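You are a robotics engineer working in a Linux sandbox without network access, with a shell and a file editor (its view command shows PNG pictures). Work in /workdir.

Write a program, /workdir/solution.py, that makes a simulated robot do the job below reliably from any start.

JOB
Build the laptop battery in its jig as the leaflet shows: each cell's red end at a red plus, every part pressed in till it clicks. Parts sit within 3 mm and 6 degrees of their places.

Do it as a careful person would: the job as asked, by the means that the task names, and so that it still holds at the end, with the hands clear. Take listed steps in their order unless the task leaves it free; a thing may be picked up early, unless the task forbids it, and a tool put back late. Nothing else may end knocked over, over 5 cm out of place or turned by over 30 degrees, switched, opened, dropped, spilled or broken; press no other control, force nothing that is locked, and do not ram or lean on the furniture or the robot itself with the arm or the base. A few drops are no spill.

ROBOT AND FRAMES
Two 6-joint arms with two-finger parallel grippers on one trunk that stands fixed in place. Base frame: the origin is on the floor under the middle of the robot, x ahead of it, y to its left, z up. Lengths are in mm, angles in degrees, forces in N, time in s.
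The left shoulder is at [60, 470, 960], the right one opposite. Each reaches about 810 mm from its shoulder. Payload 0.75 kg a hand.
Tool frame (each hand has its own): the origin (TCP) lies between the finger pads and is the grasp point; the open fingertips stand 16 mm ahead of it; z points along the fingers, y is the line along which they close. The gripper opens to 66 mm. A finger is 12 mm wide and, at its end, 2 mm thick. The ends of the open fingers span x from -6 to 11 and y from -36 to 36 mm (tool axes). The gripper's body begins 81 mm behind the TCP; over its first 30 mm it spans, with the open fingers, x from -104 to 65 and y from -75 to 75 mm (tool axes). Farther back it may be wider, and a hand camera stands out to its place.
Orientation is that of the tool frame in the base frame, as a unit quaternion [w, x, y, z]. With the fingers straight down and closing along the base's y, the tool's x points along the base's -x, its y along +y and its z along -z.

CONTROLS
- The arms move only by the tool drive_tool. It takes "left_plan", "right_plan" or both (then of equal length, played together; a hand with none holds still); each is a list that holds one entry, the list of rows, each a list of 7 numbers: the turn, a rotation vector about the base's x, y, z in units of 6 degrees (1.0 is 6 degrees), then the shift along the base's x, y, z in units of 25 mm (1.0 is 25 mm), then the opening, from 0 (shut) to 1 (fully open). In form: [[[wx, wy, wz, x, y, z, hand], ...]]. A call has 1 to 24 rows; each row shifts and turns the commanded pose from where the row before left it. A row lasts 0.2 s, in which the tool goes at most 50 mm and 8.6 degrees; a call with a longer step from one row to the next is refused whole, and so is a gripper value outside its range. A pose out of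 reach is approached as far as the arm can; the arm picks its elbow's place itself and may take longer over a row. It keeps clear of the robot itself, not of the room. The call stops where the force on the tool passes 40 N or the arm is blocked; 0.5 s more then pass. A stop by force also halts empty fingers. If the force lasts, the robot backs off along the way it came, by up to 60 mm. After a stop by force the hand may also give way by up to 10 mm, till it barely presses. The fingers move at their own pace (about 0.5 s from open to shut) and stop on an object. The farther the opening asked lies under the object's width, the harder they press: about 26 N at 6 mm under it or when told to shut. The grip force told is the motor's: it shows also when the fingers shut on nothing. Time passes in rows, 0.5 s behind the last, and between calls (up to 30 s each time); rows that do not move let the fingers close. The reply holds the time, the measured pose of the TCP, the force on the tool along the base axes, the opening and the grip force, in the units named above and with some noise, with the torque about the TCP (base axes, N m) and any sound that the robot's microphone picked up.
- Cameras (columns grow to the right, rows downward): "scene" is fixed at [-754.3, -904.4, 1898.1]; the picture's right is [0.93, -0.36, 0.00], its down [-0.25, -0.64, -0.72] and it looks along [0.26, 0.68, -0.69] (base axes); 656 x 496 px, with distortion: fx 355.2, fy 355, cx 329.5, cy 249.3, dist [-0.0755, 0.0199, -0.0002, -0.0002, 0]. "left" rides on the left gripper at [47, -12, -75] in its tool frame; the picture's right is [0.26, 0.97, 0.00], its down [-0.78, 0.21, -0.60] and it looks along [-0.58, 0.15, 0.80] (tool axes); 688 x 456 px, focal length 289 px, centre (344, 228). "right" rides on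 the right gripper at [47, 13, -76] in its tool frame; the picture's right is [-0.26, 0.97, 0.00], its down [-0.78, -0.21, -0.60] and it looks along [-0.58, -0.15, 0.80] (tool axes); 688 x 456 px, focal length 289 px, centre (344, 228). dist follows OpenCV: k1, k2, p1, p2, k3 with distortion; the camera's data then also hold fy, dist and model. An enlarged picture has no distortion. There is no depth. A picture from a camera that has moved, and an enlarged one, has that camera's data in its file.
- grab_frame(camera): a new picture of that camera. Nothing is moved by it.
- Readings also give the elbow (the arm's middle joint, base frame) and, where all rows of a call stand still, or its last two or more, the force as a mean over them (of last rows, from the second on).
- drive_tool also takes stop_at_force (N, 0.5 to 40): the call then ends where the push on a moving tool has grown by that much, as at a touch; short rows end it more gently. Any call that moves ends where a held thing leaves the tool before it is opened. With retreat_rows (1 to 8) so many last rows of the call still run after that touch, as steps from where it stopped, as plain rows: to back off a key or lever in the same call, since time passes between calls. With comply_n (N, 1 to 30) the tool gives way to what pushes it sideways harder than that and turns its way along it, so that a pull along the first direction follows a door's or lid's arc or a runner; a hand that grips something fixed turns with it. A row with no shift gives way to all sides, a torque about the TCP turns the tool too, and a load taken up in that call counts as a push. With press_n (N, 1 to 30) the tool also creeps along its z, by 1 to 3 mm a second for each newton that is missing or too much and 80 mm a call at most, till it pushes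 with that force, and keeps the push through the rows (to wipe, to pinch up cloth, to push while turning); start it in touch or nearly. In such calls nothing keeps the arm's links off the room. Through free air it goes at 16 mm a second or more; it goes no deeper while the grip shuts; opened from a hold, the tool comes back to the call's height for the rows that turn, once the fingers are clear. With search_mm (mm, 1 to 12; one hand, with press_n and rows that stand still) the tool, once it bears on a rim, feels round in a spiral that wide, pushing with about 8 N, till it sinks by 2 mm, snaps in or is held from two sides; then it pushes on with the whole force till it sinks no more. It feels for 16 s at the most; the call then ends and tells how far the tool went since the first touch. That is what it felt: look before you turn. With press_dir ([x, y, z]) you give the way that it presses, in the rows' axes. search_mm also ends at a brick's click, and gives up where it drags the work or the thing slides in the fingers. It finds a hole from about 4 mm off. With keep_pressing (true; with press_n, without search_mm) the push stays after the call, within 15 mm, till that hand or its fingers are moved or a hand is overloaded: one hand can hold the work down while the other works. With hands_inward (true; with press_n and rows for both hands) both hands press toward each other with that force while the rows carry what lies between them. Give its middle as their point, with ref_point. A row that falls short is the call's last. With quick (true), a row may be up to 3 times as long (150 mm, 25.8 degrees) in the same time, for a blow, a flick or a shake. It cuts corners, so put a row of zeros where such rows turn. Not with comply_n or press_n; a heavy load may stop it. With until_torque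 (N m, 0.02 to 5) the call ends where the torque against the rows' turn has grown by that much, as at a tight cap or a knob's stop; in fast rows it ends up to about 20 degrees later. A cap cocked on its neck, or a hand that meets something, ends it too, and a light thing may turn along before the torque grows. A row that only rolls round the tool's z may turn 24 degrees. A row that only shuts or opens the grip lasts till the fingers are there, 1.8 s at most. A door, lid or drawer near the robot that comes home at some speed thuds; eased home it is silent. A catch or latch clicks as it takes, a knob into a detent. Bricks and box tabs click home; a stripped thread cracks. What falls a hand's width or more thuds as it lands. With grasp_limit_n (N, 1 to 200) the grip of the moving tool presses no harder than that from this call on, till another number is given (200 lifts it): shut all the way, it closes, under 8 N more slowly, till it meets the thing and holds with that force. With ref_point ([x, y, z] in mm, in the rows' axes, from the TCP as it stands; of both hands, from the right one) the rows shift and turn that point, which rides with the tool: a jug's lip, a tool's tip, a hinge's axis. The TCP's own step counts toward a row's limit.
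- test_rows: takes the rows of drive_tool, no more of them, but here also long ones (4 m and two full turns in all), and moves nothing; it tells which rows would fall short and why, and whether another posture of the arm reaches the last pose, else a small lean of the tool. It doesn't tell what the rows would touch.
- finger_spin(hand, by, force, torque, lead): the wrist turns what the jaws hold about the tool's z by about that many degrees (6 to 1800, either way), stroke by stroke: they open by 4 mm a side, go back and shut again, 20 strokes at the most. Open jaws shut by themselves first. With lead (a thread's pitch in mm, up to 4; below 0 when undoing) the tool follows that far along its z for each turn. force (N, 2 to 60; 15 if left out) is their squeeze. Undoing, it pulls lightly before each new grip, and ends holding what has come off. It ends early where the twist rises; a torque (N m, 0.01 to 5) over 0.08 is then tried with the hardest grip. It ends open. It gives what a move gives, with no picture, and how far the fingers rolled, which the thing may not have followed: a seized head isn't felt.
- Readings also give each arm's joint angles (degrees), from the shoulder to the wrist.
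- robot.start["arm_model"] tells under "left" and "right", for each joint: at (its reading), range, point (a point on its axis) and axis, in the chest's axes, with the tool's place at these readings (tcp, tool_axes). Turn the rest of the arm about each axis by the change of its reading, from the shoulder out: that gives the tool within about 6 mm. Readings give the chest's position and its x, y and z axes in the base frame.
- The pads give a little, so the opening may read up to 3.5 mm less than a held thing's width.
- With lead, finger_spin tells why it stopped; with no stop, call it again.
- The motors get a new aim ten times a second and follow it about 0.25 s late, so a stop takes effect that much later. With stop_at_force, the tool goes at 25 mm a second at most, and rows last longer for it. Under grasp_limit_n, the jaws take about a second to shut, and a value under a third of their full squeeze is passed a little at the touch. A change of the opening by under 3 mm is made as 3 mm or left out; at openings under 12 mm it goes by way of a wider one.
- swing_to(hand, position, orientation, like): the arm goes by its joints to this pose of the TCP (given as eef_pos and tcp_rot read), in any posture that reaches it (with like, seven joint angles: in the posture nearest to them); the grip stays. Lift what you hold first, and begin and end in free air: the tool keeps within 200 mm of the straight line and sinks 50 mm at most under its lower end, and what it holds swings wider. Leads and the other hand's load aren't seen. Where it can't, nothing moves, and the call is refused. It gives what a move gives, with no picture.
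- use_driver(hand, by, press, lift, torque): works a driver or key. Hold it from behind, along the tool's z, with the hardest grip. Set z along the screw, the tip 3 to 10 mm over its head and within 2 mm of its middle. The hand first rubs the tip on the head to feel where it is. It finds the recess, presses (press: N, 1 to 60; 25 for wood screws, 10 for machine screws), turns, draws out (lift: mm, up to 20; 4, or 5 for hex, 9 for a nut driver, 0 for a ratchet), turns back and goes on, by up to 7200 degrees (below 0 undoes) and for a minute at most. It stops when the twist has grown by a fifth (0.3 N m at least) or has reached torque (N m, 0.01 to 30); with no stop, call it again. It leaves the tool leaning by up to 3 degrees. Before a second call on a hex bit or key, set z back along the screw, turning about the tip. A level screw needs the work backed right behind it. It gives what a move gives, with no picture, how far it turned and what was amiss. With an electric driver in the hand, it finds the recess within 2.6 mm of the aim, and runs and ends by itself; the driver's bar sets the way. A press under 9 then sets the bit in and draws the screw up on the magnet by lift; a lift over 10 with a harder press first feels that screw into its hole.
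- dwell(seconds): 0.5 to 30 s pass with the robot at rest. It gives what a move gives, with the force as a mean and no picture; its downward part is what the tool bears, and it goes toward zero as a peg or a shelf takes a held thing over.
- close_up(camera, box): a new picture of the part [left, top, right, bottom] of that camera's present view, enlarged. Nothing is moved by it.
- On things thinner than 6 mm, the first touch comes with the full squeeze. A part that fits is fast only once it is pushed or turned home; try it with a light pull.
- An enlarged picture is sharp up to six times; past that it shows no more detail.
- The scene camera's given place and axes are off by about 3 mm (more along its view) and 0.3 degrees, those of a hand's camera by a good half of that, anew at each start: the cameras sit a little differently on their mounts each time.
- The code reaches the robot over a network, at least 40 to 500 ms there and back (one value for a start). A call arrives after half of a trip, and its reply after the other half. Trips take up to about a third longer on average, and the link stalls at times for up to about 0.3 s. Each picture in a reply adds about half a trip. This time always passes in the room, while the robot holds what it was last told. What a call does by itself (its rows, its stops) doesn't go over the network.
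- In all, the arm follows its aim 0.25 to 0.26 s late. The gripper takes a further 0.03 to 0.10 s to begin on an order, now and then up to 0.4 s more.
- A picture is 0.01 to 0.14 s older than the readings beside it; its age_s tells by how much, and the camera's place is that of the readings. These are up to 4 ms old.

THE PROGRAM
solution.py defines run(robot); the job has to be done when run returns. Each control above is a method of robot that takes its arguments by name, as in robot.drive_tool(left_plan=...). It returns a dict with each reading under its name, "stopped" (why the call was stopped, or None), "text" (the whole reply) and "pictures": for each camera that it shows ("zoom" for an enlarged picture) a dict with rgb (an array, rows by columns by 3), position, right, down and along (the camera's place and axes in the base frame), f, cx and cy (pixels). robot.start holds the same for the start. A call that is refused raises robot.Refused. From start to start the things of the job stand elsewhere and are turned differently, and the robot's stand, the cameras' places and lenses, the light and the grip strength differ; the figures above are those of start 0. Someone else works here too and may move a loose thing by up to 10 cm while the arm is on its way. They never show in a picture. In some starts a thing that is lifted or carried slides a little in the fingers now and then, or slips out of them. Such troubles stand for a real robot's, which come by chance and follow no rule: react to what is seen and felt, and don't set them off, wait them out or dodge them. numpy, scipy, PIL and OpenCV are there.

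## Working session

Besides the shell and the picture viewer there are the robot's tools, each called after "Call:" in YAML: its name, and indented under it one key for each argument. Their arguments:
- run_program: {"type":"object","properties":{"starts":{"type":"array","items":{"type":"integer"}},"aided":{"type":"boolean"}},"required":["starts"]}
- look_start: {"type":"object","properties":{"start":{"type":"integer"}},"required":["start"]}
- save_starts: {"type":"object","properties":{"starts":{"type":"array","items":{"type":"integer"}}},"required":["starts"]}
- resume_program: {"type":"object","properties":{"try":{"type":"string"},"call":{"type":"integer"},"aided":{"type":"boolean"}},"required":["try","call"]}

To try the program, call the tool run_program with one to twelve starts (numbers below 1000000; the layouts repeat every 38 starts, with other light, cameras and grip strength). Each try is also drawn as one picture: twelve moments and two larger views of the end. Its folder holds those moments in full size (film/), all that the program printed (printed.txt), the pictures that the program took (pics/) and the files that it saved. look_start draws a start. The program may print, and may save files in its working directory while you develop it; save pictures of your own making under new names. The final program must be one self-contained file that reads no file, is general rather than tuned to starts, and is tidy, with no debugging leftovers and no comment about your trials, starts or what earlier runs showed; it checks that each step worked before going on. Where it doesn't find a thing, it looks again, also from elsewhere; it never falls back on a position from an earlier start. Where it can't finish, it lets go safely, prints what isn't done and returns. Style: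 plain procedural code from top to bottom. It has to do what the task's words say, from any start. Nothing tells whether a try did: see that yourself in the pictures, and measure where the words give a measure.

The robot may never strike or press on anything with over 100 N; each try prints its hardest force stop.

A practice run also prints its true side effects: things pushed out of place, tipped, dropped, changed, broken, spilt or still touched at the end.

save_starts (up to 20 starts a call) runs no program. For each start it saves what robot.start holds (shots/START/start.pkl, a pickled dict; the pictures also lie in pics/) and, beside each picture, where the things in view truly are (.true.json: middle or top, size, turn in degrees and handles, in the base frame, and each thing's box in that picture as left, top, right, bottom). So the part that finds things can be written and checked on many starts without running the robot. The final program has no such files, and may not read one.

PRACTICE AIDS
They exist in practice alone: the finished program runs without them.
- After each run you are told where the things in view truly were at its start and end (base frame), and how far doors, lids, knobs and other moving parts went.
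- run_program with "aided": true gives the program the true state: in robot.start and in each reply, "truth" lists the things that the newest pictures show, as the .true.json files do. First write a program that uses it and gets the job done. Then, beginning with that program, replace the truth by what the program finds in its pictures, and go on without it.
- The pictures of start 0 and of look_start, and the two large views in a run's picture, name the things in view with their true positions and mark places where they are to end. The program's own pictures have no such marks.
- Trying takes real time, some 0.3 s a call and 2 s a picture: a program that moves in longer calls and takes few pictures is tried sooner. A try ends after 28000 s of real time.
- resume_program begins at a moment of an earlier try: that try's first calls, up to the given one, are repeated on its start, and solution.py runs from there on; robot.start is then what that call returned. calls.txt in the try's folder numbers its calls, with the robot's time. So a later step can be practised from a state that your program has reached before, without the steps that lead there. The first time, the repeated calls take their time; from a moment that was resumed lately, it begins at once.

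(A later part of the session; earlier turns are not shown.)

```bash
cd /workdir && cat src/f_find.py src/g_plan.py
```

```text
# ---------------------------------------------------------------- finding the parts

def colours(view):
    """Each pixel's kind of colour, with what the hands and the jig account for marked as covered."""
    if "colours" not in view["kept"]:
        r, g, b = np.moveaxis(view["tone"] ** 2 - 4, 2, 0)
        r, b = r / g, b / g
        grey = (np.abs(r - 1.03) < 0.12) & (b > 0.78) & (b < 1.08)
        kinds = np.select([(r < 0.68) & (b < 0.92) & (b - r > 0.09), (r > 1.5) & (b > 0.68), (r > 1.05) & (b < 0.74),
                           (r + b > 2.12) & (b > 1.12) & (b > r), grey & (g > 135), grey, r < 0.91], range(7), OTHER)
        h, w = kinds.shape
        X = on_level(view, np.stack(np.meshgrid(np.arange(1.5, w, 4), np.arange(1.5, h, 4)), -1), 0).reshape(-1, 3)
        near = np.abs(X[:, :2]).max(1) < 330

        def shade(solids, where):
            mask = np.zeros(len(X), np.uint8)
            mask[where] = hidden(X[where], view["T"][:3, 3], solids, 1.0)
            return cv2.resize(mask.reshape(-(-h // 4), -1), (w, h)) > 0

        kinds[(kinds == DARK) & shade(OUTLINE, near) | (kinds == LIGHT) & shade(FIXTURES[1:], near)] = COVERED
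        kinds[shade(view["covers"], slice(None))] = COVERED
        view["kept"]["colours"] = np.pad(kinds.astype(np.uint8), 1, constant_values=COVERED)
    return view["kept"]["colours"]


def paint_match(kind, views, T):
    """For poses T of a part: how well the pictures show its colours (-1 to 1), and what share of them is in view."""
    paint = KINDS[kind]["paint"]
    wanted = paint[:, 6].astype(int)
    marks = np.eye(9) * 2 - 1
    marks[:, COVERED] = marks[:LIGHT, LIGHT] = marks[:, OTHER] = marks[LIGHT, DARK] = marks[GROUND, :GROUND] = 0
    marks[GROUND, KINDS[kind]["key"]] = -1
    X, normals = apply(T, paint[:, :3]), paint[:, 3:6] @ np.swapaxes(T[..., :3, :3], -1, -2)
    total, count, facing_any, shown_any = 0, 3, False, False
    for view in views:
        picture = colours(view)
        uv = np.round(project(view, X) + 1).clip(0, np.array(picture.shape[::-1]) - 1).astype(int)
        seen = picture[uv[..., 1], uv[..., 0]]
        slant = (normals * unit(view["T"][:3, 3] - X)).sum(-1)
        weight = np.where(wanted == GROUND, 0.6 * (np.abs(slant) < 0.55), np.clip(2 * slant - 0.4, 0, 1))
        total = total + (weight * marks[wanted, seen]).sum(-1)
        count = count + (weight * np.where(seen == COVERED, 0.15, 1)).sum(-1)
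        facing_any, shown_any = facing_any | (weight > 0.5), shown_any | (weight > 0.3) & (seen != COVERED)
    return total / count, (shown_any & facing_any).sum(-1) / np.maximum(facing_any.sum(-1), 1)


def ground_level(X):
    return np.where((np.abs(X[..., 0] - 45) < 150) & (np.abs(X[..., 1]) < 320), 0.0, -8.0)


def rest_poses(kind, roll, places, floor=-8.0):
    """Poses of a part that lies rolled this way at places (x, y, heading): flat, or tipped over the board's edge."""
    size = np.abs(euler("Y", roll)) @ KINDS[kind]["half"] * (0.01 if kind == "cell" else 1, 1, 1)
    feet = np.array([(x, y, 0) for x in (-1, 0, 1) for y in np.linspace(-1, 1, 7)]) * size
    steps = np.linspace(-1, 1, 9)
    slopes = np.array([(x, y, 0) for x in steps for y in steps]) * np.minimum(8 / size, 0.6)
    heading = euler("Z", places[:, 2:])
    ground = np.maximum(ground_level(apply(frame(heading, places), feet)), floor)
    heights = (ground[:, None] - slopes @ feet.T).max(2) + 0.2 * np.abs(slopes).sum(1)
    tilt = turn(np.arctan(np.cross(slopes[heights.argmin(1)], UP)))
    return frame(heading @ tilt @ euler("Y", roll), np.c_[places[:, :2], heights.min(1) + size[2]])


def rough_pose(kind, views, spot, roll, floor):
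    """The pose near a spot, lying rolled this way, at which a part's colours match the pictures best."""
    rng = np.random.default_rng(0)
    reach = 0.6 * KINDS[kind]["half"][1] + 4
    best = np.array([(*spot[:2], 0)])
    for share in (1, 0.25, 0.12, 0.06, 0.04):
        tries = 1500 if share == 1 else 500
        places = best[rng.integers(len(best), size=tries)]
        slides = rng.normal(size=(tries, 1)) * reach * (rng.random((tries, 1)) < 0.4)
        places = places + euler("Z", places[:, 2:])[:, :, 1] * slides + np.outer(rng.random(tries) < 0.2, (0, 0, 180))
        places = np.vstack([best, places + rng.normal(size=(tries, 3)) * share * (reach, reach, 120 * share ** 0.3)])
        T = rest_poses(kind, roll, places, floor)
        score = paint_match(kind, views, T)[0]
        order = np.argsort(-score)
        best = places[order[:12]]
    return score[order[0]], T[order[0]]


def fit_part(kind, views, T, cov, others=(), tries=600):
    """Fit a part's edges to the pictures and judge the result by its edges and its colours."""
    around = FIXTURES + SHELL + placed(others)
    near = [s for s in around if np.abs(s["corners"].mean(0) - T[:3, 3]).max() < np.ptp(s["corners"], axis=0).max() + 140]
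    if kind == "cell":
        cov = cov * np.outer(*[(1, 0.01, 1, 1, 1, 1)] * 2)
    found = fit(KINDS[kind]["solids"], [{**v, "covers": v["covers"] + near} for v in views], T, cov, tries)
    found["paint"], found["shown"] = paint_match(kind, views, found["T"])
    found["good"] = found["paint"] > 0.4 and found["share"] > (0.72 if kind == "connector" else 0.55) and found["seen"] > 20
    return found


def merit(found):
    return found["share"] + found["paint"] / 2


def identify(kind, views, spot, others):
    """The best fit of a part of this kind near a spot, however it lies there, on the table or on something."""
    raised = clearance(np.array([(*spot[:2], 4)]), OUTLINE + placed(others))[0] < 4
    guesses = [rough_pose(kind, views, spot, roll, floor)
               for roll in KINDS[kind]["rolls"] for floor in ((3, 12, 20) if raised else (-8,))]
    guesses.sort(key=lambda guess: -guess[0])
    fits = []
    for score, T in guesses[:3]:
        if score > max(0.25, guesses[0][0] - 0.25):
            found = fit_part(kind, views, T, doubt((4, 9, 4), 2.5), others)
            fits.append(fit_part(kind, views, found["T"], doubt((4, 9, 4), 2.5), others))
    return max(fits, key=merit, default=None)


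def print_evidence(kind, views, T, others):
    """Above zero if the views show print where it belongs on a part that lies at T, below zero if that place is blank."""
    middle, long, short, normal = (np.array(a, float) for a in KINDS[kind]["print"])
    u, v = np.meshgrid(*(np.linspace(-1, 1, int(4 * np.linalg.norm(a))) for a in (long, short)))
    shading = np.stack([np.ones_like(u), u, v, u * u, u * v, v * v], -1).reshape(-1, 6)
    evidence = 0.0
    for pose in T @ KINDS[kind]["same"]:
        X = apply(pose, middle + u[..., None] * long + v[..., None] * short)
        for view in views:
            sight = view["T"][:3, 3] - X.mean((0, 1))
            if (unit(sight) @ pose[:3, :3] @ normal > 0.33 and np.linalg.norm(sight) < 320
                    and visible(view, X[::3, ::3].reshape(-1, 3), FIXTURES + TABLE + SHELL + placed(others)).mean() > 0.9):
                tone = cv2.remap(view["tone"][..., 0], project(view, X).astype(np.float32), None, cv2.INTER_LINEAR).ravel()
                grain = np.abs(tone - shading @ np.linalg.lstsq(shading, tone, rcond=None)[0]).mean() / tone.mean()
                trace("grain", kind, grain)
                evidence += np.clip(np.log(grain / 0.013 + 1e-6), -1, 2)
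    return evidence


def in_zone(arm, X):
    """Which points lie over that part of the table on which the arms work."""
    x, y, _ = np.moveaxis(apply(inv(base_pose(arm)), X), -1, 0)
    return (x > 230) & (x < 690) & (np.abs(y) < 620) & (np.abs(X[..., 1]) < 540)


def well_seen(view, X):
    sight = X - view["T"][:3, 3]
    far = np.linalg.norm(sight, axis=1)
    return (far < 480) & (-sight[:, 2] > 0.5 * far)


def spots_of(arm, kind, view):
    """Places on the table where a picture shows a patch of a part's main colour, the largest first."""
    half = np.sort(KINDS[kind]["half"])
    mask = cv2.morphologyEx((colours(view) == KINDS[kind]["key"]).astype(np.uint8), cv2.MORPH_OPEN, np.ones((2, 2)))
    _, _, stats, centres = cv2.connectedComponentsWithStats(mask)
    X = on_level(view, centres[1:] - 1, 6)
    area = stats[1:, 4] * ((X - view["T"][:3, 3]) @ view["T"][:3, 2] / view["f"]) ** 2 / (4 * half[1] * half[2])
    ok = (area > 0.05) & (area < 3.5) & well_seen(view, X) & in_zone(arm, X)
    return X[ok][np.argsort(-area[ok])]


def missing(parts):
    return [kind for kind, count in COUNTS.items() if sum(part["kind"] == kind for part in parts) < count]


def forget(parts, part):
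    parts[:] = [each for each in parts if each is not part]


def note_parts(arm, views, false=(), thorough=False):
    """Bring the list of parts up to date with the last of these views. Tells the places that deserve a closer look.

    A part is not listed again at a place where one in false was. The shell's gleam has the connector's colour, so
    only a thorough search looks for that in the shell."""
    parts, view, hints = arm["parts"], views[-1], []
    for part in lying(arm):
        paint, shown = paint_match(part["kind"], [view], part["T"])
        if not part["seated"] and paint < 0 and shown > 0.8 and well_seen(view, part["T"][None, :3, 3])[0]:
            trace("gone", part, paint)
            forget(parts, part)
    for kind in missing(parts):
        half = KINDS[kind]["half"]
        spots = spots_of(arm, kind, view)
        if kind == "connector" and not thorough:
            spots = spots[clearance(spots, OUTLINE) > 8]
        for spot in spots[:8]:
            known = placed(parts + [part for part in false if part["kind"] == kind])
            if kind not in missing(parts) or clearance(spot[None], known)[0] < 3:
                continue
            earlier = [v for v in views[:-1] if visible(v, spot[None] + UP * 4)[0] and well_seen(v, spot[None])[0]]
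            found = identify(kind, earlier[-2:] + [view], spot, parts)
            trace("spot", kind, spot, found)
            if not found or found["paint"] < 0.3 or found["share"] < 0.4 and found["seen"] > 20:
                continue
            if not in_zone(arm, found["T"][:3, 3]) or np.linalg.norm(found["T"][:3, 3] - spot) > half[1] + 25:
                continue
            core = apply(found["T"], np.outer(np.linspace(-0.9, 0.9, 15), (0, half[1], 0)))
            if found["good"] and found["shown"] > 0.8 and clearance(core, FIXTURES[1:] + known).min() > 0.4 * half.min():
                new = {"kind": kind, "T": found["T"], "seated": False, "cov": None}
                for part in lying(arm):
                    if not part["seated"] and clearance(np.r_[part["T"][:2, 3], found["T"][2, 3]], placed([new])) < 0:
                        forget(parts, part)
                parts.append(new)
            else:
                hints.append((kind, found["T"][:3, 3]))
    return hints


def loose(parts, kind):
    return [part for part in parts if part["kind"] == kind and not part["seated"]]


def others(arm, part):
    return [each for each in arm["parts"] if each is not part]


def misfit(part, seat):
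    """How far the ends or the top of a part lie from where they would be in this seat."""
    kind = KINDS[part["kind"]]
    marks = kind["half"] * np.array([(0, -1, 0), (0, 1, 0), (0, 0, 1)])
    return np.linalg.norm(apply(part["T"] @ kind["same"], marks) - apply(seat, marks), axis=2).max(1).min()


def search(robot, arms, kind, near, false):
    """Look over the table, outward from a place, for the missing parts; once more and closer for one of this kind."""
    arm, parts = arms[0], arms[0]["parts"]
    grid = np.array([(x, y, 5) for x in range(-220, 331, 55) for y in range(-495, 496, 55)], float)
    square = np.array([(x, y, 0) for x in (-1, 1) for y in (-1, 1)])
    for far in (270, 190):
        targets, hints, followed, views, last = grid[in_zone(arm, grid)], [], [], [], near
        while missing(parts) and (hints or len(targets)):
            if hints:
                name, spot = hints.pop(0)
                if name not in missing(parts) or any(np.linalg.norm(spot - done) < 30 for done in followed):
                    continue
                followed.append(spot)
                size = KINDS[name]["half"][1]
                view = look_from_nearer(robot, arms, spot + square * 0.7 * size, np.add((150, 210), size), views[-1:])
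            else:
                i = np.argmin(np.linalg.norm(targets - near, axis=1) + np.linalg.norm(targets - last, axis=1))
                last, group = targets[i], targets[np.linalg.norm(targets - targets[i], axis=1) < far / 3]
                targets = np.delete(targets, i, axis=0)
                view = look_from_nearer(robot, arms, group, (far, far + 60))
            trace("search", arm, view, len(targets))
            if view:
                views = views[-4:] + [view]
                hints += note_parts(arm, views, false, far < 200)
                shown = visible(view, (targets[:, None] + square * 30).reshape(-1, 3)).reshape(-1, 4).all(1)
                targets = targets[~(shown & well_seen(view, targets))]
        if loose(parts, kind):
            return
        false = ()


def inspect(robot, arms, part, seat):
    """Look at a part closely from several sides to learn just how it lies. If it is not there, strike it off the list."""
    name, kind, arm = part["kind"], KINDS[part["kind"]], arms[0]
    views, rest, length = [], others(arm, part), kind["half"][1]
    part["cov"] = None
    while len(views) < (3 if part["cov"] is None else 5):
        face = part["T"][:3, :3] @ kind["print"][3] if "print" in kind else UP
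        points = apply(part["T"], np.outer((-1, 0, 1), (0, length, 0)))
        view = look_from_nearer(robot, arms, points, np.add((135, 170, 230), 0.6 * length), views, face)
        if not view:
            break
        views.append(view)
        found = fit_part(name, views[-3:], part["T"], doubt(3, 2), rest)
        if not found["good"] or found["share"] < 0.78:
            anew = identify(name, views[-3:], part["T"][:3, 3], rest)
            found = anew if anew and merit(anew) > merit(found) else found
        trace("seen", arm, view, found, part)
        if not found["good"] or clearance(found["T"][:3, 3], placed(rest)) < 0:
            if found["paint"] < 0.15 and found["shown"] > 0.7:
                break
            continue
        part["T"], part["cov"], evidence = found["T"], found["cov"], np.inf
        if "print" in kind:
            flip = frame(kind["flip"])
            evidence = np.subtract(*(print_evidence(name, views, T, rest) for T in (part["T"], part["T"] @ flip)))
            trace("evidence", evidence)
            if evidence < (-1.5 if misfit(part, seat) < 3 else 0):
                part["T"] = part["T"] @ flip
        if misfit(part, seat) < 3 or len(views) > 1 and abs(evidence) > 1.5:
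            break
    if part["cov"] is None:
        forget(arm["parts"], part)
    for count in range(len(views)):
        note_parts(arm, views[:count + 1])


def in_seat(robot, arms, part, seat, clicked):
    """Whether a close look shows a part in the seat it was laid in. After a click it need only not show it empty."""
    kind = KINDS[part["kind"]]
    if misfit(part, seat) > 4:
        return False
    points = apply(seat, np.outer((-1, 0, 1), (0, kind["half"][1], 0)))
    view = look_from_nearer(robot, arms, points, np.add((135, 170, 230), 0.6 * kind["half"][1]))
    if not view:
        return clicked
    found = fit_part(part["kind"], [view], part["T"], doubt(1, 0.8), others(arms[0], part))
    trace("seen", arms[0], view, found, part)
    if clicked:
        return found["paint"] > 0 or found["shown"] < 0.3
    if found["good"] and found["share"] > 0.75:
        part["T"] = found["T"]
        return True
    return False


def find_part(robot, arms, kind, seat, near):
    """The loose part of this kind that lies nearest to a place, exactly known, or None if none can be found."""
    parts, false = arms[0]["parts"], []
    for _ in range(8):
        if kind in missing(parts):
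            search(robot, arms, kind, near, false)
        part = min(loose(parts, kind), key=lambda part: np.linalg.norm(part["T"][:3, 3] - near), default=None)
        if part is None or part["cov"] is not None:
            return part
        inspect(robot, arms, part, seat)
        near = part["T"][:3, 3]
        if part["cov"] is None:
            false.append(part)
        elif any(part is each for each in parts):
            return part
    return None


# ---------------------------------------------------------------- choosing grasps

PAD = np.array([(x, 0, TIP - z) for x in np.arange(-1, 8.1) for z in np.arange(0.25, 7, 0.5)])
HAND_OVER = 3.0                                           # what passing a part to the other hand costs


def hold_cost(kind, grip, G):
    """How poorly these grasps hold: by little of the pads on the part, or far from its middle."""
    _, middle, half, _, _ = grip
    area = (np.abs(apply(G, PAD) - middle) <= half).all(-1).sum(-1) / 2
    inside = apply(inv(G), np.vstack([s["corners"] for s in KINDS[kind]["solids"]]))
    fits = (np.abs(inside[..., 0]).max(-1) > 50) & (np.abs(G[:, 1, 2]) < 0.72) | (inside[..., 2].min(-1) > -35)
    cost = 3 * np.exp(-area / 14) + (np.linalg.norm(apply(G, TIPS), axis=-1) / 55) ** 2
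    return np.where(fits & (area >= 5), cost, np.inf)


def grasps_of(kind):
    """All ways to pinch a part: the tool's poses in the part's frame, the widths, and the costs."""
    if "grasps" not in KINDS[kind]:
        found = []
        for grip in KINDS[kind]["grips"]:
            axis, middle, half, places, depths = grip
            closing = np.eye(3)[axis]
            first = np.roll(np.eye(3), axis - 1, axis=0)
            R = turn(np.radians(np.arange(0, 360, 15))[:, None] * closing) @ first
            R = np.vstack([R, R @ euler("Z", 180)])
            G = np.vstack([frame(R, np.add(middle, (0, y, 0)) + R @ (depth * UP - TIPS)) for y in places for depth in depths])
            if len(KINDS[kind]["same"]) > 2:
                G = G[G[:, 2, 2] < 0]
            cost = hold_cost(kind, grip, G)
            found.append([a[np.isfinite(cost)] for a in (G, np.full(len(G), 2.0 * half[axis]), cost)])
        KINDS[kind]["grasps"] = [np.concatenate(a) for a in zip(*found)]
    return KINDS[kind]["grasps"]


def finger_points(step):
    """Points on the shut hand, dense at the fingertips, and for each the way it goes when the hand opens."""
    fingers = finger_solids(0.1)
    fine, coarse = skin(fingers[::3], step), skin(fingers, 5 * step)
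    X = np.vstack([fine[fine[:, 2] > TIP - 18], coarse[coarse[:, 2] <= TIP - 18]])
    body = skin(BODY, 45)
    ways = np.outer(np.r_[np.sign(X[:, 1]), np.zeros(len(body))], (0, 1, 0))
    return np.vstack([X, body]), ways


HAND, OPENS = finger_points(3.0)


def hand_room(T, openings, solids, most=6.0):
    """How far the hand stays from the solids at each of these poses. Its body is given a wider berth."""
    X = HAND + OPENS * (np.broadcast_to(openings, len(T))[:, None, None] / 2 + 0.5)
    berth = np.clip((TIP - 15 - HAND[:, 2]) / 10, 0, 9)
    return (clearance(X @ np.swapaxes(T[:, :3, :3], 1, 2) + T[:, None, :3, 3], solids, most + 9) - berth).min(1)


def posture_cost(arm, T, away):
    """The cost of standing at these poses, and of standing a little way off them."""
    here, there = (strain(arm, joints_for(arm, pose)) for pose in (T, frame(p=away) @ T))
    return np.maximum(here, there)


def best_few(cost, most):
    order = np.argsort(cost)[:most]
    return order[np.isfinite(cost[order])]


def pick_costs(arm, part, G, widths, hold):
    """The cost of taking the lying part with each grasp, and how wide to open for it."""
    T = part["T"] @ G
    cost, openings = np.full(len(G), np.inf), np.minimum(widths + 12, WIDEST)
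    lowest = apply(T, np.array([(-1.5, 0, TIP), (8.6, 0, TIP)]))[..., 2].min(-1) - np.abs(T[:, 2, 1]) * widths / 2
    i = np.flatnonzero((T[:, 2, 2] < -0.3) & (lowest > part["T"][2, 3] - 22))
    cost[i] = posture_cost(arm, T[i], 25 * UP) + 1 + T[i, 2, 2] + 2 * T[i, 2, 1] ** 2
    i = best_few(cost + hold, 700)
    around = scenery(arm, part)
    ground = hand_room(T[i], openings[i], around[:2])
    i, ground = i[ground > -0.1], ground[ground > -0.1]
    checked = np.full(len(G), np.inf)
    for margin in (6, 2.5) if len(i) else ():
        opening = np.minimum(widths[i] + 2 * margin, WIDEST)
        room = np.minimum(hand_room(T[i], opening, around[2:]), hand_room(T[i], widths[i], around[2:]) + 1)
        room = np.minimum(room, hand_room(T[i] @ frame(p=-14 * UP), opening, around[2:]) - 1)
        total = np.where(room > 0, cost[i] + 2 * np.clip(1 - room / 3, 0, 1) + (6 - margin) / 4, np.inf)
        better = total < checked[i]
        checked[i[better]], openings[i[better]] = total[better], opening[better]
    return checked, openings


def place_costs(arm, part, seat, G, widths, hold, spare=0):
    """The cost of putting the part into its seat with each grasp, and the height at which to let go."""
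    kind = KINDS[part["kind"]]
    T = seat @ G
    cost, heights = np.full(len(G), np.inf), np.zeros(len(G))
    i = np.flatnonzero(T[:, 2, 2] < -0.3)
    cost[i] = posture_cost(arm, T[i], (kind["rim"] + 15) * UP) + 1 + T[i, 2, 2]
    i = best_few(cost + hold, 500)
    around, checked = scenery(arm, part), np.full(len(G), np.inf)
    for height in np.arange(0, kind["drop"] + spare + 0.1) if len(i) else ():
        raised = shifted(T[i], height * UP)
        room = np.minimum(hand_room(raised, widths[i] - 1, around), hand_room(raised, widths[i] + 3, around))
        total = np.where(room > 0.3, cost[i] + np.clip(1 - room / 1.5, 0, 1) + 0.25 * height + 0.4 * (height > 0), np.inf)
        better = total < checked[i]
        checked[i[better]], heights[i[better]] = total[better], height
    return checked, heights


def sharing_costs(grasp, width, G, widths):
    """The cost of the other hand's holding the part by each of G while one hand has it by grasp."""
    cost = np.full(len(G), np.inf)
    T = inv(grasp) @ G
    i = np.flatnonzero(T[:, 2, 2] < 0.55)
    if len(i):
        hand = finger_solids(width) + finger_solids(min(width + 12, WIDEST)) + BODY
        room = hand_room(T[i], np.minimum(widths[i] + 12, WIDEST), hand, 14)
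        cost[i] = np.where(room > 4, HAND_OVER + 1.5 * np.clip(1 - room / 14, 0, 1) + np.clip(T[i, 2, 2], 0, 1), np.inf)
    return cost


def meeting(giver, given, taker, taken):
    """The cost and the part's pose of a place where both hands can hold it by these grasps, low over the table."""
    R = Rotation.random(5000, random_state=0).as_matrix()
    downs = np.maximum((R @ given[:3, 2])[:, 2], (R @ taken[:3, 2])[:, 2])
    across = np.sign(giver["shoulder"][1]) * (R @ (taken[:3, 2] - given[:3, 2]))[:, 1]
    R = R[(downs < 0.1) & (across > 0)]
    base = base_pose(giver)
    spots = [(*apply(base, (x, y, 0))[:2], z) for x in (330, 400, 470) for y in (-90, 0, 90) for z in (65, 95, 135)]
    T = np.vstack([frame(R, spot) for spot in spots])
    cost = T[:, 2, 3] / 100 + 0.6 * (np.abs(T[:, 0, 3] - 9) < 60) * (np.abs(T[:, 1, 3]) < 150)
    for arm, G in ((giver, given), (taker, taken)):
        i = np.flatnonzero(np.isfinite(cost))
        cost[i] += posture_cost(arm, T[i] @ G, -50 * (T[i] @ G)[:, :3, 2]) if len(i) else 0
    i = best_few(cost, 150)
    for G in (given, taken) if len(i) else ():
        cost[i[hand_room(T[i] @ G, 40, scenery(giver), 15) < 12]] = np.inf
    i = i[np.argmin(cost[i])] if len(i) else 0
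    return cost[i], T[i]


def spread_out(G, cost, most):
    """The cheapest grasps that differ clearly from each other."""
    chosen = []
    for i in best_few(cost, 400):
        if len(chosen) < most and all(np.dot(gap(G[i], G[j]), (1 / 20, 1 / 40)) > 1 for j in chosen):
            chosen.append(i)
    return chosen


def plan(arms, part, seat, shunned, most_passes=2):
    """The cheapest way to bring a part to its seat: its cost, and a list of holds that is empty if there is no way.

    Holds like those in shunned cost more."""
    same = KINDS[part["kind"]]["same"]
    G, widths, hold = grasps_of(part["kind"])
    G, widths, hold = (same[:, None] @ G).reshape(-1, 4, 4), np.tile(widths, len(same)), np.tile(hold, len(same))

    def link(arm, i, **more):
        return {"arm": arm, "grasp": G[i], "width": widths[i], **more}

    holds, ends, firsts, routes = {}, {}, [], []
    for arm in arms:
        hand = arm["hand"]
        holds[hand] = hold + sum(2.0 * (np.dot((1 / 8, 1 / 20), gap(bad["grasp"], G)) < 1)
                                 for bad in shunned if bad["arm"] is arm)
        seating = place_costs(arm, part, seat, G, widths, holds[hand])[0]
        ends[hand] = holds[hand] + np.tile(seating.reshape(len(same), -1).min(0), len(same))
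        if arm["holds"] is part:
            first = {"arm": arm, "grasp": inv(arm["grasp"]), "width": arm["pinch"]}
            firsts.append((0.0, first))
            routes.append((placing(arm, seat)[0], [first]))
        elif arm["other"]["holds"] is not part:
            cost, openings = pick_costs(arm, part, G, widths, holds[hand])
            i = np.argmin(cost + ends[hand])
            routes.append((cost[i] + ends[hand][i], [link(arm, i, opening=openings[i])]))
            cost += holds[hand]
            firsts += [(cost[i], link(arm, i, opening=openings[i])) for i in spread_out(G, cost, 8)]
    best = min(routes, key=lambda route: route[0])
    for passes in range(1, most_passes + 1):
        routes = []
        for cost, first in firsts:
            arm, other = first["arm"], first["arm"]["other"]
            if cost + passes * (HAND_OVER + 1) >= best[0]:
                continue
            if passes == 1:
                total, i = np.full(len(G), np.inf), best_few(ends[other["hand"]], 1200)
                total[i] = cost + ends[other["hand"]][i] + sharing_costs(first["grasp"], first["width"], G[i], widths[i])
                routes += [(total[j], [first, link(other, j)]) for j in spread_out(G, total, 3)]
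                continue
            i = best_few(holds[other["hand"]] + np.random.default_rng(0).random(len(G)), 900)
            middle = cost + holds[other["hand"]][i] + sharing_costs(first["grasp"], first["width"], G[i], widths[i])
            i, middle = i[np.isfinite(middle)], middle[np.isfinite(middle)]
            for last in spread_out(G, ends[arm["hand"]], 3) if len(i) else ():
                total = middle + ends[arm["hand"]][last] + sharing_costs(G[last], widths[last], G[i], widths[i])
                routes += [(total[j], [first, link(other, i[j]), link(arm, last)]) for j in best_few(total, 1)]
        for cost, route in sorted(routes, key=lambda route: route[0])[:14]:
            for a, b in zip(route, route[1:]):
                if cost + 0.65 < best[0]:
                    extra, b["meeting"] = meeting(a["arm"], a["grasp"], b["arm"], b["grasp"])
                    cost += extra
                else:
                    cost = np.inf
            best = min(best, (cost, route), key=lambda route: route[0])
    trace("plan", part, best)
    return best if np.isfinite(best[0]) else (np.inf, [])


def placing(arm, seat):
    """For the part as it is held: the cost of seating it, which way round it goes in, and the height of release."""
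    same = KINDS[arm["holds"]["kind"]]["same"]
    cost, heights = place_costs(arm, arm["holds"], seat, same @ inv(arm["grasp"]), np.full(len(same), arm["pinch"]), 0, 2)
    i = np.argmin(cost)
    return cost[i], seat @ same[i], heights[i]
```

```bash
cd /workdir && cat src/h_handle.py src/i_main.py; cat xc.py; cat ed.py; cat sm.sh; cat build.sh
```

```text
# ---------------------------------------------------------------- taking, passing and seating a part

SLIDES = (("first_grasp", (2, 3, 1.5), (1, 0.4, 0.7), 600, 0), ("grasp", (3, 12, 3), (4, 0.6, 4), 900, 0.13),
          ("grasp", (6, 30, 6), (10, 0.8, 10), 4000, 0.2))


def has_hold(arm):
    return abs(arm["width"] - arm["pinch"] + 1) < max(2.2, 0.2 * arm["pinch"])


def shut_on(robot, arm, part, hold):
    """Shut the fingers on a part, which the hold's grasp centres between them. Tells whether they have it."""
    set_fingers(robot, arm, 0)
    arm["pinch"] = hold["width"]
    if not has_hold(arm):
        return False
    meant, grasp = inv(hold["grasp"]), inv(tool_pose(arm)) @ part["T"]
    slip = numbers_of(grasp @ inv(meant)) * (0, 1, 0, 1, 0, 1)
    arm["holds"], arm["grasp"] = part, pose_of(slip) @ meant
    arm["grasp"][[0, 2], 3] = grasp[[0, 2], 3]
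    arm["first_grasp"], part["cov"] = arm["grasp"], None
    return True


def let_go(robot, arm, way):
    """Open the fingers a little and draw the hand away by this much."""
    arm["holds"] = None
    set_fingers(robot, arm, arm["width"] + 4)
    move(robot, arm, shifted(tool_pose(arm), way), 8)


def put_down(robot, arm):
    """Lay what the hand holds on a free place of the board."""
    R = (euler("Z", np.arange(0, 360, 30)[:, None])[:, None] @ DOWN @ euler("Y", np.arange(-60, 61, 15)[:, None]))
    T = frame(R.reshape(-1, 3, 3))
    load, points = skin(load_solids(arm), 9), hand_points(arm)
    lowest, middle = apply(T, points)[..., 2].min(1), apply(T, arm["grasp"][:3, 3])
    T[:, :3, 3] = np.c_[-middle[:, :2], 1 - lowest]
    fall = middle[:, 2] - lowest
    spots = [(x, y, 0) for x in (-70, 0, 100, 140) for y in range(-280, 281, 40)]
    T = np.vstack([shifted(T, spot) for spot in spots])
    cost = posture_cost(arm, T, 30 * UP) + np.tile(fall, len(spots)) / 4 + gap(tool_pose(arm), T)[0] / 200
    around = surroundings(arm)[2:]
    for i in best_few(cost, 1500):
        if clearance(apply(T[i], load), around, 20).min() > 15 and clearance(apply(T[i], points), around).min() > 6:
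            park(robot, arm["other"])
            if travel(robot, arm, joints_for(arm, shifted(T[i], 25 * UP))):
                move(robot, arm, T[i], 6)
            break
    trace("put down", tool_pose(arm)[:3, 3])
    let_go(robot, arm, 30 * UP)


def check_hold(robot, arm):
    """See how the part sits in the fingers. Tells the view, or None if the hand no longer has the part.

    The more it would have to have slid since it was taken, the better the picture must bear that out."""
    part, view, best, paints = arm["holds"], look(robot, arm), None, []
    if arm["width"] < 2 * KINDS[part["kind"]]["half"].min() - 6:
        arm["holds"] = None
        return None
    for start, degrees, mm, tries, handicap in SLIDES:
        to_part = inv(arm[start]) @ frame(p=TIPS - 3 * UP)
        R, A = to_part[:3, :3], np.eye(6)
        A[:3, :3], A[3:, 3:], A[3:, :3] = R, R, np.cross(to_part[:3, 3], R.T).T
        cov = A @ doubt(degrees, mm) @ A.T
        found = fit_part(part["kind"], [view], tool_pose(arm) @ arm[start], cov, others(arm, part), tries)
        trace("held", arm, view, found, start)
        paints.append(found["paint"])
        score = found["share"] - handicap - found["surprise"] / 100
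        if found["paint"] > 0 and score > (best[0] if best else 0.52 if has_hold(arm) else 0.6):
            best = score, found["T"], start
        if best and best[0] > 0.74:
            break
    if best:
        arm["grasp"] = inv(tool_pose(arm)) @ best[1]
        arm["first_grasp"] = arm[best[2]]
        arm["pinch"] = arm["pinch"] if has_hold(arm) else arm["width"] + 1
        carry(arm)
        return view
    if has_hold(arm) and (arm["width"] > 1.5 or paints[0] > 0):
        return view
    if arm["width"] > 1.5:
        put_down(robot, arm)
    arm["holds"] = None
    return None


def pick(robot, arm, part, hold):
    """Take a lying part. Tells whether the hand has it afterwards."""
    cov, part["cov"] = part["cov"], None
    park(robot, arm["other"])
    set_fingers(robot, arm, hold["opening"])
    if not travel(robot, arm, joints_for(arm, backed(part["T"] @ hold["grasp"], 35))):
        return False
    view = look(robot, arm)
    found = fit_part(part["kind"], [view], part["T"], cov + doubt(0.6, 0.7), others(arm, part))
    trace("pick", arm, view, found, part)
    if found["seen"] > 20 and (found["share"] < 0.5 or found["paint"] < 0.1 or found["surprise"] > 20):
        return False
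    part["T"] = found["T"]
    goal = part["T"] @ hold["grasp"]
    move(robot, arm, backed(goal, 22))
    play = settle(robot, arm, backed(goal, 8), goal, 0.9)
    thin = hand_room(goal[None], hold["opening"], scenery(arm)[:2])[0] < 1.6
    swing(robot, arm, joints_for(arm, shifted(goal, -1.5 * thin * UP)), play)
    if not shut_on(robot, arm, part, hold):
        trace("missed", arm["width"])
        set_fingers(robot, arm, max(hold["opening"], arm["width"] + 5))
        move(robot, arm, backed(goal, 35), 10)
        return False
    move(robot, arm, shifted(goal, 28 * UP), 8)
    return check_hold(robot, arm) is not None


def hand_over(robot, giver, hold):
    """Pass the part to the other hand. Tells whether that hand has it afterwards."""
    taker, part = giver["other"], giver["holds"]
    park(robot, taker)
    arrived = travel(robot, giver, joints_for(giver, hold["meeting"] @ inv(giver["grasp"])))
    if not check_hold(robot, giver) or not arrived:
        return False
    set_fingers(robot, taker, hold["width"] + 12)
    if not travel(robot, taker, joints_for(taker, backed(part["T"] @ hold["grasp"], 55))):
        return False
    seen = part["T"]
    for mm in (25, 20):
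        view = look(robot, taker)
        found = fit_part(part["kind"], [view], part["T"], doubt(1.5, 1.5), others(taker, part))
        trace("offer", taker, view, found, part)
        seen = found["T"] if found["share"] > 0.55 else seen
        move(robot, taker, backed(seen @ hold["grasp"], mm))
    goal = seen @ hold["grasp"]
    play = settle(robot, taker, backed(goal, 10), goal, 1.0)
    swing(robot, taker, joints_for(taker, goal), play)
    part["T"] = seen
    leaver = giver if has_hold(giver) and shut_on(robot, taker, part, hold) else taker
    leaver["holds"] = None
    set_fingers(robot, leaver, max(leaver["width"], hold["width"] * (leaver is taker)) + 13)
    move(robot, leaver, backed(tool_pose(leaver), 55), 10)
    park(robot, leaver)
    return check_hold(robot, leaver["other"]) is not None and leaver is giver


def shell_pose(arm, view):
    """The shell has a little play in its jig: where this view shows it."""
    covered = {**view, "covers": view["covers"] + FIXTURES[1:] + placed(arm["parts"])}
    found = fit(SHELL, [covered], np.eye(4), doubt((0.05, 0.05, 0.3), (0.7, 0.7, 0.1)), 0)
    trace("shell", found)
    return found["T"] if found["share"] > 0.55 and found["seen"] > 60 else np.eye(4)


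def push_home(robot, arm, q, play, most):
    """Push down harder and harder until it clicks, then ease off."""
    clicks = arm["clicks"]
    for force in np.arange(5, most + 1, 4.5):
        stopped = swing(robot, arm, q, play + pushing(arm, q, force))
        trace("push", arm, force)
        if stopped or arm["clicks"] > clicks or arm["force"][2] > 33:
            break
    swing(robot, arm, q, play)


def way_in(arm, seat, drop):
    """The held part's poses on its way into a seat. One that fits closely is set against its stop with one end first."""
    kind = KINDS[arm["holds"]["kind"]]
    rim, tuck, foot = kind["rim"], kind.get("tuck", 0), seat[:3, 3] - kind["half"][2] * UP
    end = -np.sign(foot[1]) if abs(foot[1]) > 50 else np.copysign(1, (seat @ inv(arm["grasp"]))[1, 3] - foot[1])

    def pose(height, along, slope):
        tilt = turn((-end * slope / (2 * kind["half"][1]), 0, 0))
        return frame(tilt, foot + (0, end * along * (tuck > 0), height + slope / 2)) @ shifted(seat, -foot)

    middle = pose(rim - 2 - tuck / 2, 1.8, tuck / 2) if tuck else pose((rim + drop) / 2, 0, 0)
    return np.array([pose(rim + 12, -3.5, tuck), pose(rim + 2, -3.5, tuck), middle, pose(drop - 1.5 * (drop == 0), 0.5, 0)])


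def insert(robot, arm, seat, aside):
    """Lower the held part into its seat and let go. Tells whether it went in; if not, it is kept in the hand."""
    part, kind, clicks = arm["holds"], KINDS[arm["holds"]["kind"]], arm["clicks"]
    park(robot, arm["other"])
    _, seat, drop = placing(arm, seat)
    arrived = travel(robot, arm, joints_for(arm, way_in(arm, seat, drop)[0] @ inv(arm["grasp"])))
    view = check_hold(robot, arm)
    if not view or not arrived:
        return False
    cost, seat, drop = placing(arm, seat)
    if not np.isfinite(cost):
        return False
    seat = shell_pose(arm, view) @ seat
    above, ready, *down = way_in(arm, shifted(seat, (*aside, 0)), drop) @ inv(arm["grasp"])
    move(robot, arm, above, 10)
    play = settle(robot, arm, ready, down[0], 0.5, kind["half"][1])
    for T in down:
        swing(robot, arm, joints_for(arm, T), play)
        trace("lower", arm, T, seat)
    rest(robot, arm)
    if arm["clicks"] == clicks:
        if not check_hold(robot, arm):
            move(robot, arm, above, 8)
            return False
        off = min(misfit(part, shifted(seat, height * UP)) for height in (drop, kind.get("proud", 0)))
        trace("in", off)
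        if drop == 0 and off < 5:
            push_home(robot, arm, joints_for(arm, shifted(down[-1], 1.5 * UP)), play, 24)
        if off > 3.5 and arm["clicks"] == clicks:
            move(robot, arm, shifted(tool_pose(arm), (above[2, 3] - tool_pose(arm)[2, 3]) * UP), 6)
            return False
    let_go(robot, arm, 25 * UP)
    part["T"] = seat
    return True


# ---------------------------------------------------------------- pressing and sliding with the fingertips

def touch(robot, arms, part, along, shift=(0, 0, 0)):
    """Set the shut fingertips on top of a part, about so far along it, in a posture that allows this shift.

    Tells the arm, the tool's pose and the joints' play, or None if it cannot be reached."""
    half, P = KINDS[part["kind"]]["half"], part["T"]
    heading = euler("Z", np.degrees(np.arctan2(-P[0, 1], P[1, 1])))
    leans = [(a, b) for a in range(-50, 51, 10) for b in range(-50, 51, 10)]
    R = (heading @ euler("XY", leans)[:, None] @ euler("Z", np.arange(0, 360, 90)[:, None]) @ DOWN).reshape(-1, 3, 3)
    lowest = TIPS + np.outer(np.clip(-R[:, 2, 0] * 40, -5, 5), (1, 0, 0))
    places = np.array([0, -0.35, 0.35, -0.7, 0.7])
    spots = apply(P, np.outer(places, (0, half[1], 0))) + (np.abs(P[2, :3]) * half)[::2].max() * UP
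    T = np.vstack([frame(R, spot - (R @ lowest[..., None])[..., 0]) for spot in spots])
    narrow = half[0] < 12
    cost = 4 * (1 + R[:, 2, 2]) + narrow * (3 * np.abs(R[:, :, 0] @ P[:3, 1]) + 3 * np.abs(R[:, 2, 0])) + np.abs(R[:, 2, 0])
    cost = (cost + 8 * np.abs(places - along)[:, None]).ravel()
    costs = np.array([cost + posture_cost(arm, T, np.add(shift, 20 * UP))
                      + np.abs(joints_for(arm, T) - arm["q"]).sum(1) / 150 for arm in arms])
    around = scenery(arms[0], part)
    for k in best_few(costs.ravel(), 200):
        arm, goal = arms[k // len(T)], T[k % len(T)]
        if hand_room(shifted(goal, np.outer((0, 0.5, 1), shift) + UP), 0, around).min() > 0.3:
            break
    else:
        return None
    park(robot, arm["other"])
    set_fingers(robot, arm, 0)
    if not travel(robot, arm, joints_for(arm, shifted(goal, 20 * UP))):
        return None
    look(robot, arm)
    play = settle(robot, arm, shifted(goal, 5 * UP), goal, 0.7)
    swing(robot, arm, joints_for(arm, goal), play)
    trace("touch", arm, apply(goal, TIPS))
    return arm, goal, play


def press(robot, arms, part, along, most):
    """Press a part that lies in its seat until it clicks."""
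    clicks, touching = clicks_heard(arms), touch(robot, arms, part, along)
    part["cov"] = None
    if touching:
        arm, goal, play = touching
        if clicks_heard(arms) == clicks:
            push_home(robot, arm, joints_for(arm, goal), play, most)
        move(robot, arm, shifted(goal, 25 * UP), 10)


def draw_nearer(robot, arms, part, seat):
    """Slide a part that is hard to reach over the table, to a free place from where it is easier to seat."""
    P, body, around = part["T"], skin(placed([part]), 12), scenery(arms[0], part)[2:]
    room = min(clearance(body, around).min() - 0.5, 10)
    options = []
    for shift in np.array([(x, y, 0) for x in (-25, -55, -85) for y in (-100, -50, 0, 50, 100)], float):
        if clearance(body + np.linspace(0.2, 1, 5)[:, None, None] * shift, around).min() >= room:
            part["T"] = shifted(P, shift + (ground_level(P[:3, 3] + shift) - ground_level(P[:3, 3])) * UP / 3)
            far = min(max(reach_to(arm, part["T"][:3, 3]), reach_to(arm, seat[:3, 3])) + reach_to(arm, part["T"][:3, 3])
                      for arm in arms)
            options.append((min(plan(arms, part, seat, (), 0)[0], 8) + far / 100 + abs(shift[1]) / 200, shift))
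    part["T"], part["cov"] = P, None
    for _, shift in sorted(options, key=lambda option: option[0])[:3]:
        touching = touch(robot, arms, part, 0, shift)
        trace("draw", shift, touching is not None)
        if touching:
            arm, goal, play = touching
            swing(robot, arm, joints_for(arm, goal), play + pushing(arm, joints_for(arm, goal), 5))
            follow(robot, arm, [q + pushing(arm, q, 5) for q in line(arm, goal, shifted(goal, shift), 6)])
            part["T"] = shifted(P, (tool_pose(arm)[:3, 3] - goal[:3, 3]) * (1, 1, 0))
            trace("drawn", part["T"][:3, 3], arm["force"])
            swing(robot, arm, joints_for(arm, shifted(tool_pose(arm), 30 * UP)), 0)
            return


# ---------------------------------------------------------------- the job

ASIDES = [(0, 0), (0, 0), (0.7, 0.7), (-0.7, -0.7), (0.7, -0.7), (-0.7, 0.7)]
PRESSES = [(0, 33), (0.7, 33), (-0.7, 33), (0, 42)]       # where along a part, and how hard at most


def build(robot, arms, kind, seat):
    """Bring one part of this kind into its seat and make it click. Tells whether that is done."""
    part, shunned, clicks = None, [], clicks_heard(arms)
    misses = presses = slides = 0
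    for _ in range(36):
        holder = next((arm for arm in arms if arm["holds"]), None)
        if not holder:
            clicked, pressed = clicks_heard(arms) > clicks, presses == len(PRESSES)
            laid = part is not None and (clicked or not pressed) and in_seat(robot, arms, part, seat, clicked)
            if not laid:
                part = find_part(robot, arms, kind, seat, (part["T"] if part else seat)[:3, 3])
                if part is None:
                    return False
                laid = misfit(part, seat) < (8 if clicked else 4)
            trace("off", misfit(part, seat), laid, clicked, presses)
            if laid and clicked:
                part["T"], part["seated"] = seat, True
                return True
            if laid and not pressed:
                part["T"] = shifted(seat, np.clip(part["T"][:3, 3] - seat[:3, 3], (-2, -2, 0), (2, 2, 2.5)))
                press(robot, arms, part, *PRESSES[presses])
                presses += 1
                continue
        _, route = plan(arms, part, seat, shunned)
        if not holder and slides < 4 and (not route or kind == "lid" and len(route) > 1 and slides < 2):
            draw_nearer(robot, arms, part, seat)
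            slides += 1
        elif not route and holder:
            put_down(robot, holder)
        elif not route:
            return False
        elif not holder:
            if pick(robot, route[0]["arm"], part, route[0]):
                presses, clicks = 0, clicks_heard(arms)
            else:
                shunned.append(route[0])
        elif len(route) > 1:
            if not hand_over(robot, holder, route[1]):
                shunned.append(route[1])
        elif not insert(robot, holder, seat, ASIDES[misses % len(ASIDES)]):
            misses += 1
            if misses % 4 == 0 and holder["holds"]:
                shunned.append(route[0])
                put_down(robot, holder)
    return False


def run(robot):
    arms, parts, steps = [new_arm(robot.start, hand) for hand in ("right", "left")], [], list(STEPS)
    for arm, other in zip(arms, arms[::-1]):
        arm["other"], arm["parts"] = other, parts
        measure_mount(arm, robot.start["pictures"][arm["hand"]])
    if all(get_bearings(robot, arm) for arm in arms):
        search(robot, arms, steps[0][0], np.zeros(3), ())
        while steps and build(robot, arms, *steps[0]):
            trace("=========", steps[0][0], steps[0][1][:3, 3])
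            steps.pop(0)
    else:
        print("The jig was not found.")
    for arm in arms:
        if arm["holds"]:
            put_down(robot, arm)
    for arm in arms:
        park(robot, arm)
    print("Not done: " + ", ".join(kind for kind, _ in steps) if steps else "The battery is built.")


import pickle,time
R_=[None]
def say(*a): print(*a,file=open('trace.txt','a'))
def deg(T): return numbers_of(T)*np.r_[[57.3]*3,1,1,1]
def fs(f): return 'share %.2f seen %d sur %.1f'%(f['share'],f['seen'],f['surprise'])+(' paint %.2f/%.2f'%(f['paint'],f['shown']) if 'paint' in f else '')
def tip(arm): return apply(tool_pose(arm),TIPS)
def desc(l):
    G=l['grasp']; return '%s w%.0f tip%s a%s'%(l['arm']['hand'][0],l['width'],np.round(apply(G,TIPS)).astype(int).tolist(),np.round(G[:3,2],1).tolist())+(' @%s'%np.round(l['meeting'][:3,3]).astype(int).tolist() if 'meeting' in l else '')
def trace(tag,*a):
    robot=R_[0]; n=robot.n
    if tag in('look','jig') and a[2]:
        arm,view,found=a; bad=not(found["seen"] > 40 and found["share"] > 0.5 and found["surprise"] < 45)
        say(n,'      ',tag,arm['hand'][0],np.round(arm['q']),fs(found),deg(found['T']),'BADLOOK' if bad else '')
        if bad: keep('badlook',arm,view)
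    elif tag=='replies':
        for r in a[1]:
            h=[l for l in r['text'].split('\n') if l.startswith('heard')]
            if h or r['stopped']: say(n,'  !!',h,r['stopped'],a[0]['hand'],tip(a[0]),a[0]['force'])
    elif tag=='refused': say(n,'       refused',a[1])
    elif tag=='mount': say(n,'       mount',a[0]['hand'],fs(a[1]),deg(a[1]['T']))
    elif tag=='travel':
        if a[1][0]>0: say(n,'   TRAVEL lack %.1f room %.1f'%a[1][:2],a[2],a[0]['hand'])
    elif tag=='settle': say(n,'       settle',a[0]*np.r_[[57.3]*3,1,1,1])
    elif tag=='plan': say(n,'PLAN',a[0]['kind'],a[0]['T'][:3,3],'%.1f'%a[1][0],' | '.join(map(desc,a[1][1])))
    elif tag=='held':
        arm,view,f,start=a; k=arm['holds']['kind']; g=inv(tool_pose(arm))@f['T']
        say(n,'   held',start,fs(f),'w',arm['width'],'d',deg(g@inv(arm['first_grasp']))[:3],g[:3,3]-arm['first_grasp'][:3,3],'at',f['T'][:3,3],true(k,f['T'][:3,3])); keep('held',arm,view,kind=k,P=f['T'])
    elif tag=='pick':
        arm,view,f,p=a; say(n,'   pick',fs(f),f['T'][:3,3],true(p['kind'],f['T'][:3,3])); keep('pick',arm,view,kind=p['kind'],P=f['T'])
    elif tag=='offer':
        arm,view,f,p=a; say(n,'   offer',fs(f),deg(inv(p['T'])@f['T']),f['T'][:3,3],true(p['kind'],f['T'][:3,3])); keep('offer',arm,view,kind=p['kind'],P=f['T'])
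    elif tag=='shell': say(n,'       shell',fs(a[0]),deg(a[0]['T']))
    elif tag=='push': say(n,'     push',a[1],'tip',tip(a[0]),'F',a[0]['force'])
    elif tag=='touch': say(n,'     touch',a[1],'tip',tip(a[0]),'F',a[0]['force'])
    elif tag=='lower':
        arm,T,seat=a; rel=lambda P:deg(frame(p=-seat[:3,3])@P@frame(seat[:3,:3].T))
        say(n,'     lower want',rel(T@arm['grasp'])[[0,4,5]],'is',rel(arm['holds']['T']),'F',arm['force'])
    elif tag=='spot':
        if a[2]: say(n,'       spot',a[0],a[1],fs(a[2]),a[2]['T'][:3,3])
    elif tag=='grain': pass
    elif tag=='gone': say(n,'   GONE',a[0]['kind'],a[0]['T'][:3,3],a[1])
    elif tag=='search': say(n,'   search',a[1] and a[1]['T'][:3,3],'left',a[2],missing(a[0]['parts'])); keep('search',a[0],a[1])
    elif tag=='seen':
        arm,view,f,p=a; say(n,'   seen',p['kind'],fs(f),deg(f['T']),true(p['kind'],f['T'][:3,3])); keep('seen',arm,view,kind=p['kind'],P=f['T'])
    elif tag=='=========': say(n,tag,*a,'cpu %.0f'%time.process_time(),'t',robot.t)
    else: say(n,tag,*a)
def keep(tag,arm,v,**more):
    if v and v.get('kept',{}).get('logged')!=tag:
        v['kept']['logged']=tag
        pickle.dump((tag,R_[0].n,arm['hand'],{**{k:v[k] for k in('f','c','T','covers','q')},'png':cv2.imencode('.png',v['rgb'])[1],**more}),open('log.pkl','ab'))
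NAME={'cell':'battery cell','plate':'contact plate','controller':'controller board','connector':'battery connector','lid':'battery lid'}
class Spy:
    def __init__(s,r):
        s.r=r; s.start=r.start; s.Refused=r.Refused; s.n=0; s.t=0; s.truth=r.start.get('truth',[]); R_[0]=s
        sh=[t['centre'] for t in s.truth if t['name']=='battery shell']; s.O=np.array(sh[0])-[9,0,10] if sh else None
        np.set_printoptions(suppress=True,precision=2,linewidth=200)
    def __getattr__(s,k):
        def f(**kw):
            s.n+=1; r=getattr(s.r,k)(**kw); s.t=r.get('time_s',s.t)
            if r.get('truth'): s.truth=r['truth']
            return r
        return f
def true(kind,P):
    robot=R_[0]; c=[t for t in robot.truth if t['name']==NAME[kind]]
    if not c or robot.O is None: return ''
    t=min(c,key=lambda t:np.linalg.norm(np.array(t['centre'])-robot.O-P)); return 'true %s %s/%s'%((np.array(t['centre'])-robot.O).astype(int).tolist(),t['yaw'],t.get('tilt'))
run_=run
def run(robot):
    import os; say({k:v for k,v in os.environ.items() if 'THREADS' in k},cv2.getNumThreads())
    run_(Spy(robot))
B,C,D,E,F,G,H,I=['/workdir/src/'+x for x in('b_arm.py','c_models.py','d_vision.py','e_look.py','f_find.py','g_plan.py','h_handle.py','i_main.py')]
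def sub(f,a,b,n=1):
    s=open(f).read(); assert s.count(a)>=1,(f,a); assert n==0 or s.count(a)==n,(f,a,s.count(a)); open(f,'w').write(s.replace(a,b))
def cut(f,a,b,new):
    s=open(f).read(); i=s.index(a); j=s.index(b,i) if b else len(s); open(f,'w').write(s[:i]+new+s[j:])
#!/bin/bash
# short summary of a run's trace
for d in runs/$1*; do echo "#### $d"; grep -E "=====|!!|TRAVEL|GONE|missed|put down|draw|^[0-9]+ in [3-9]" $d/trace.txt | cut -c1-${2:-150}; done
#!/bin/bash
cat "$@" > solution.py && python -c "import ast;ast.parse(open('solution.py').read())"
```

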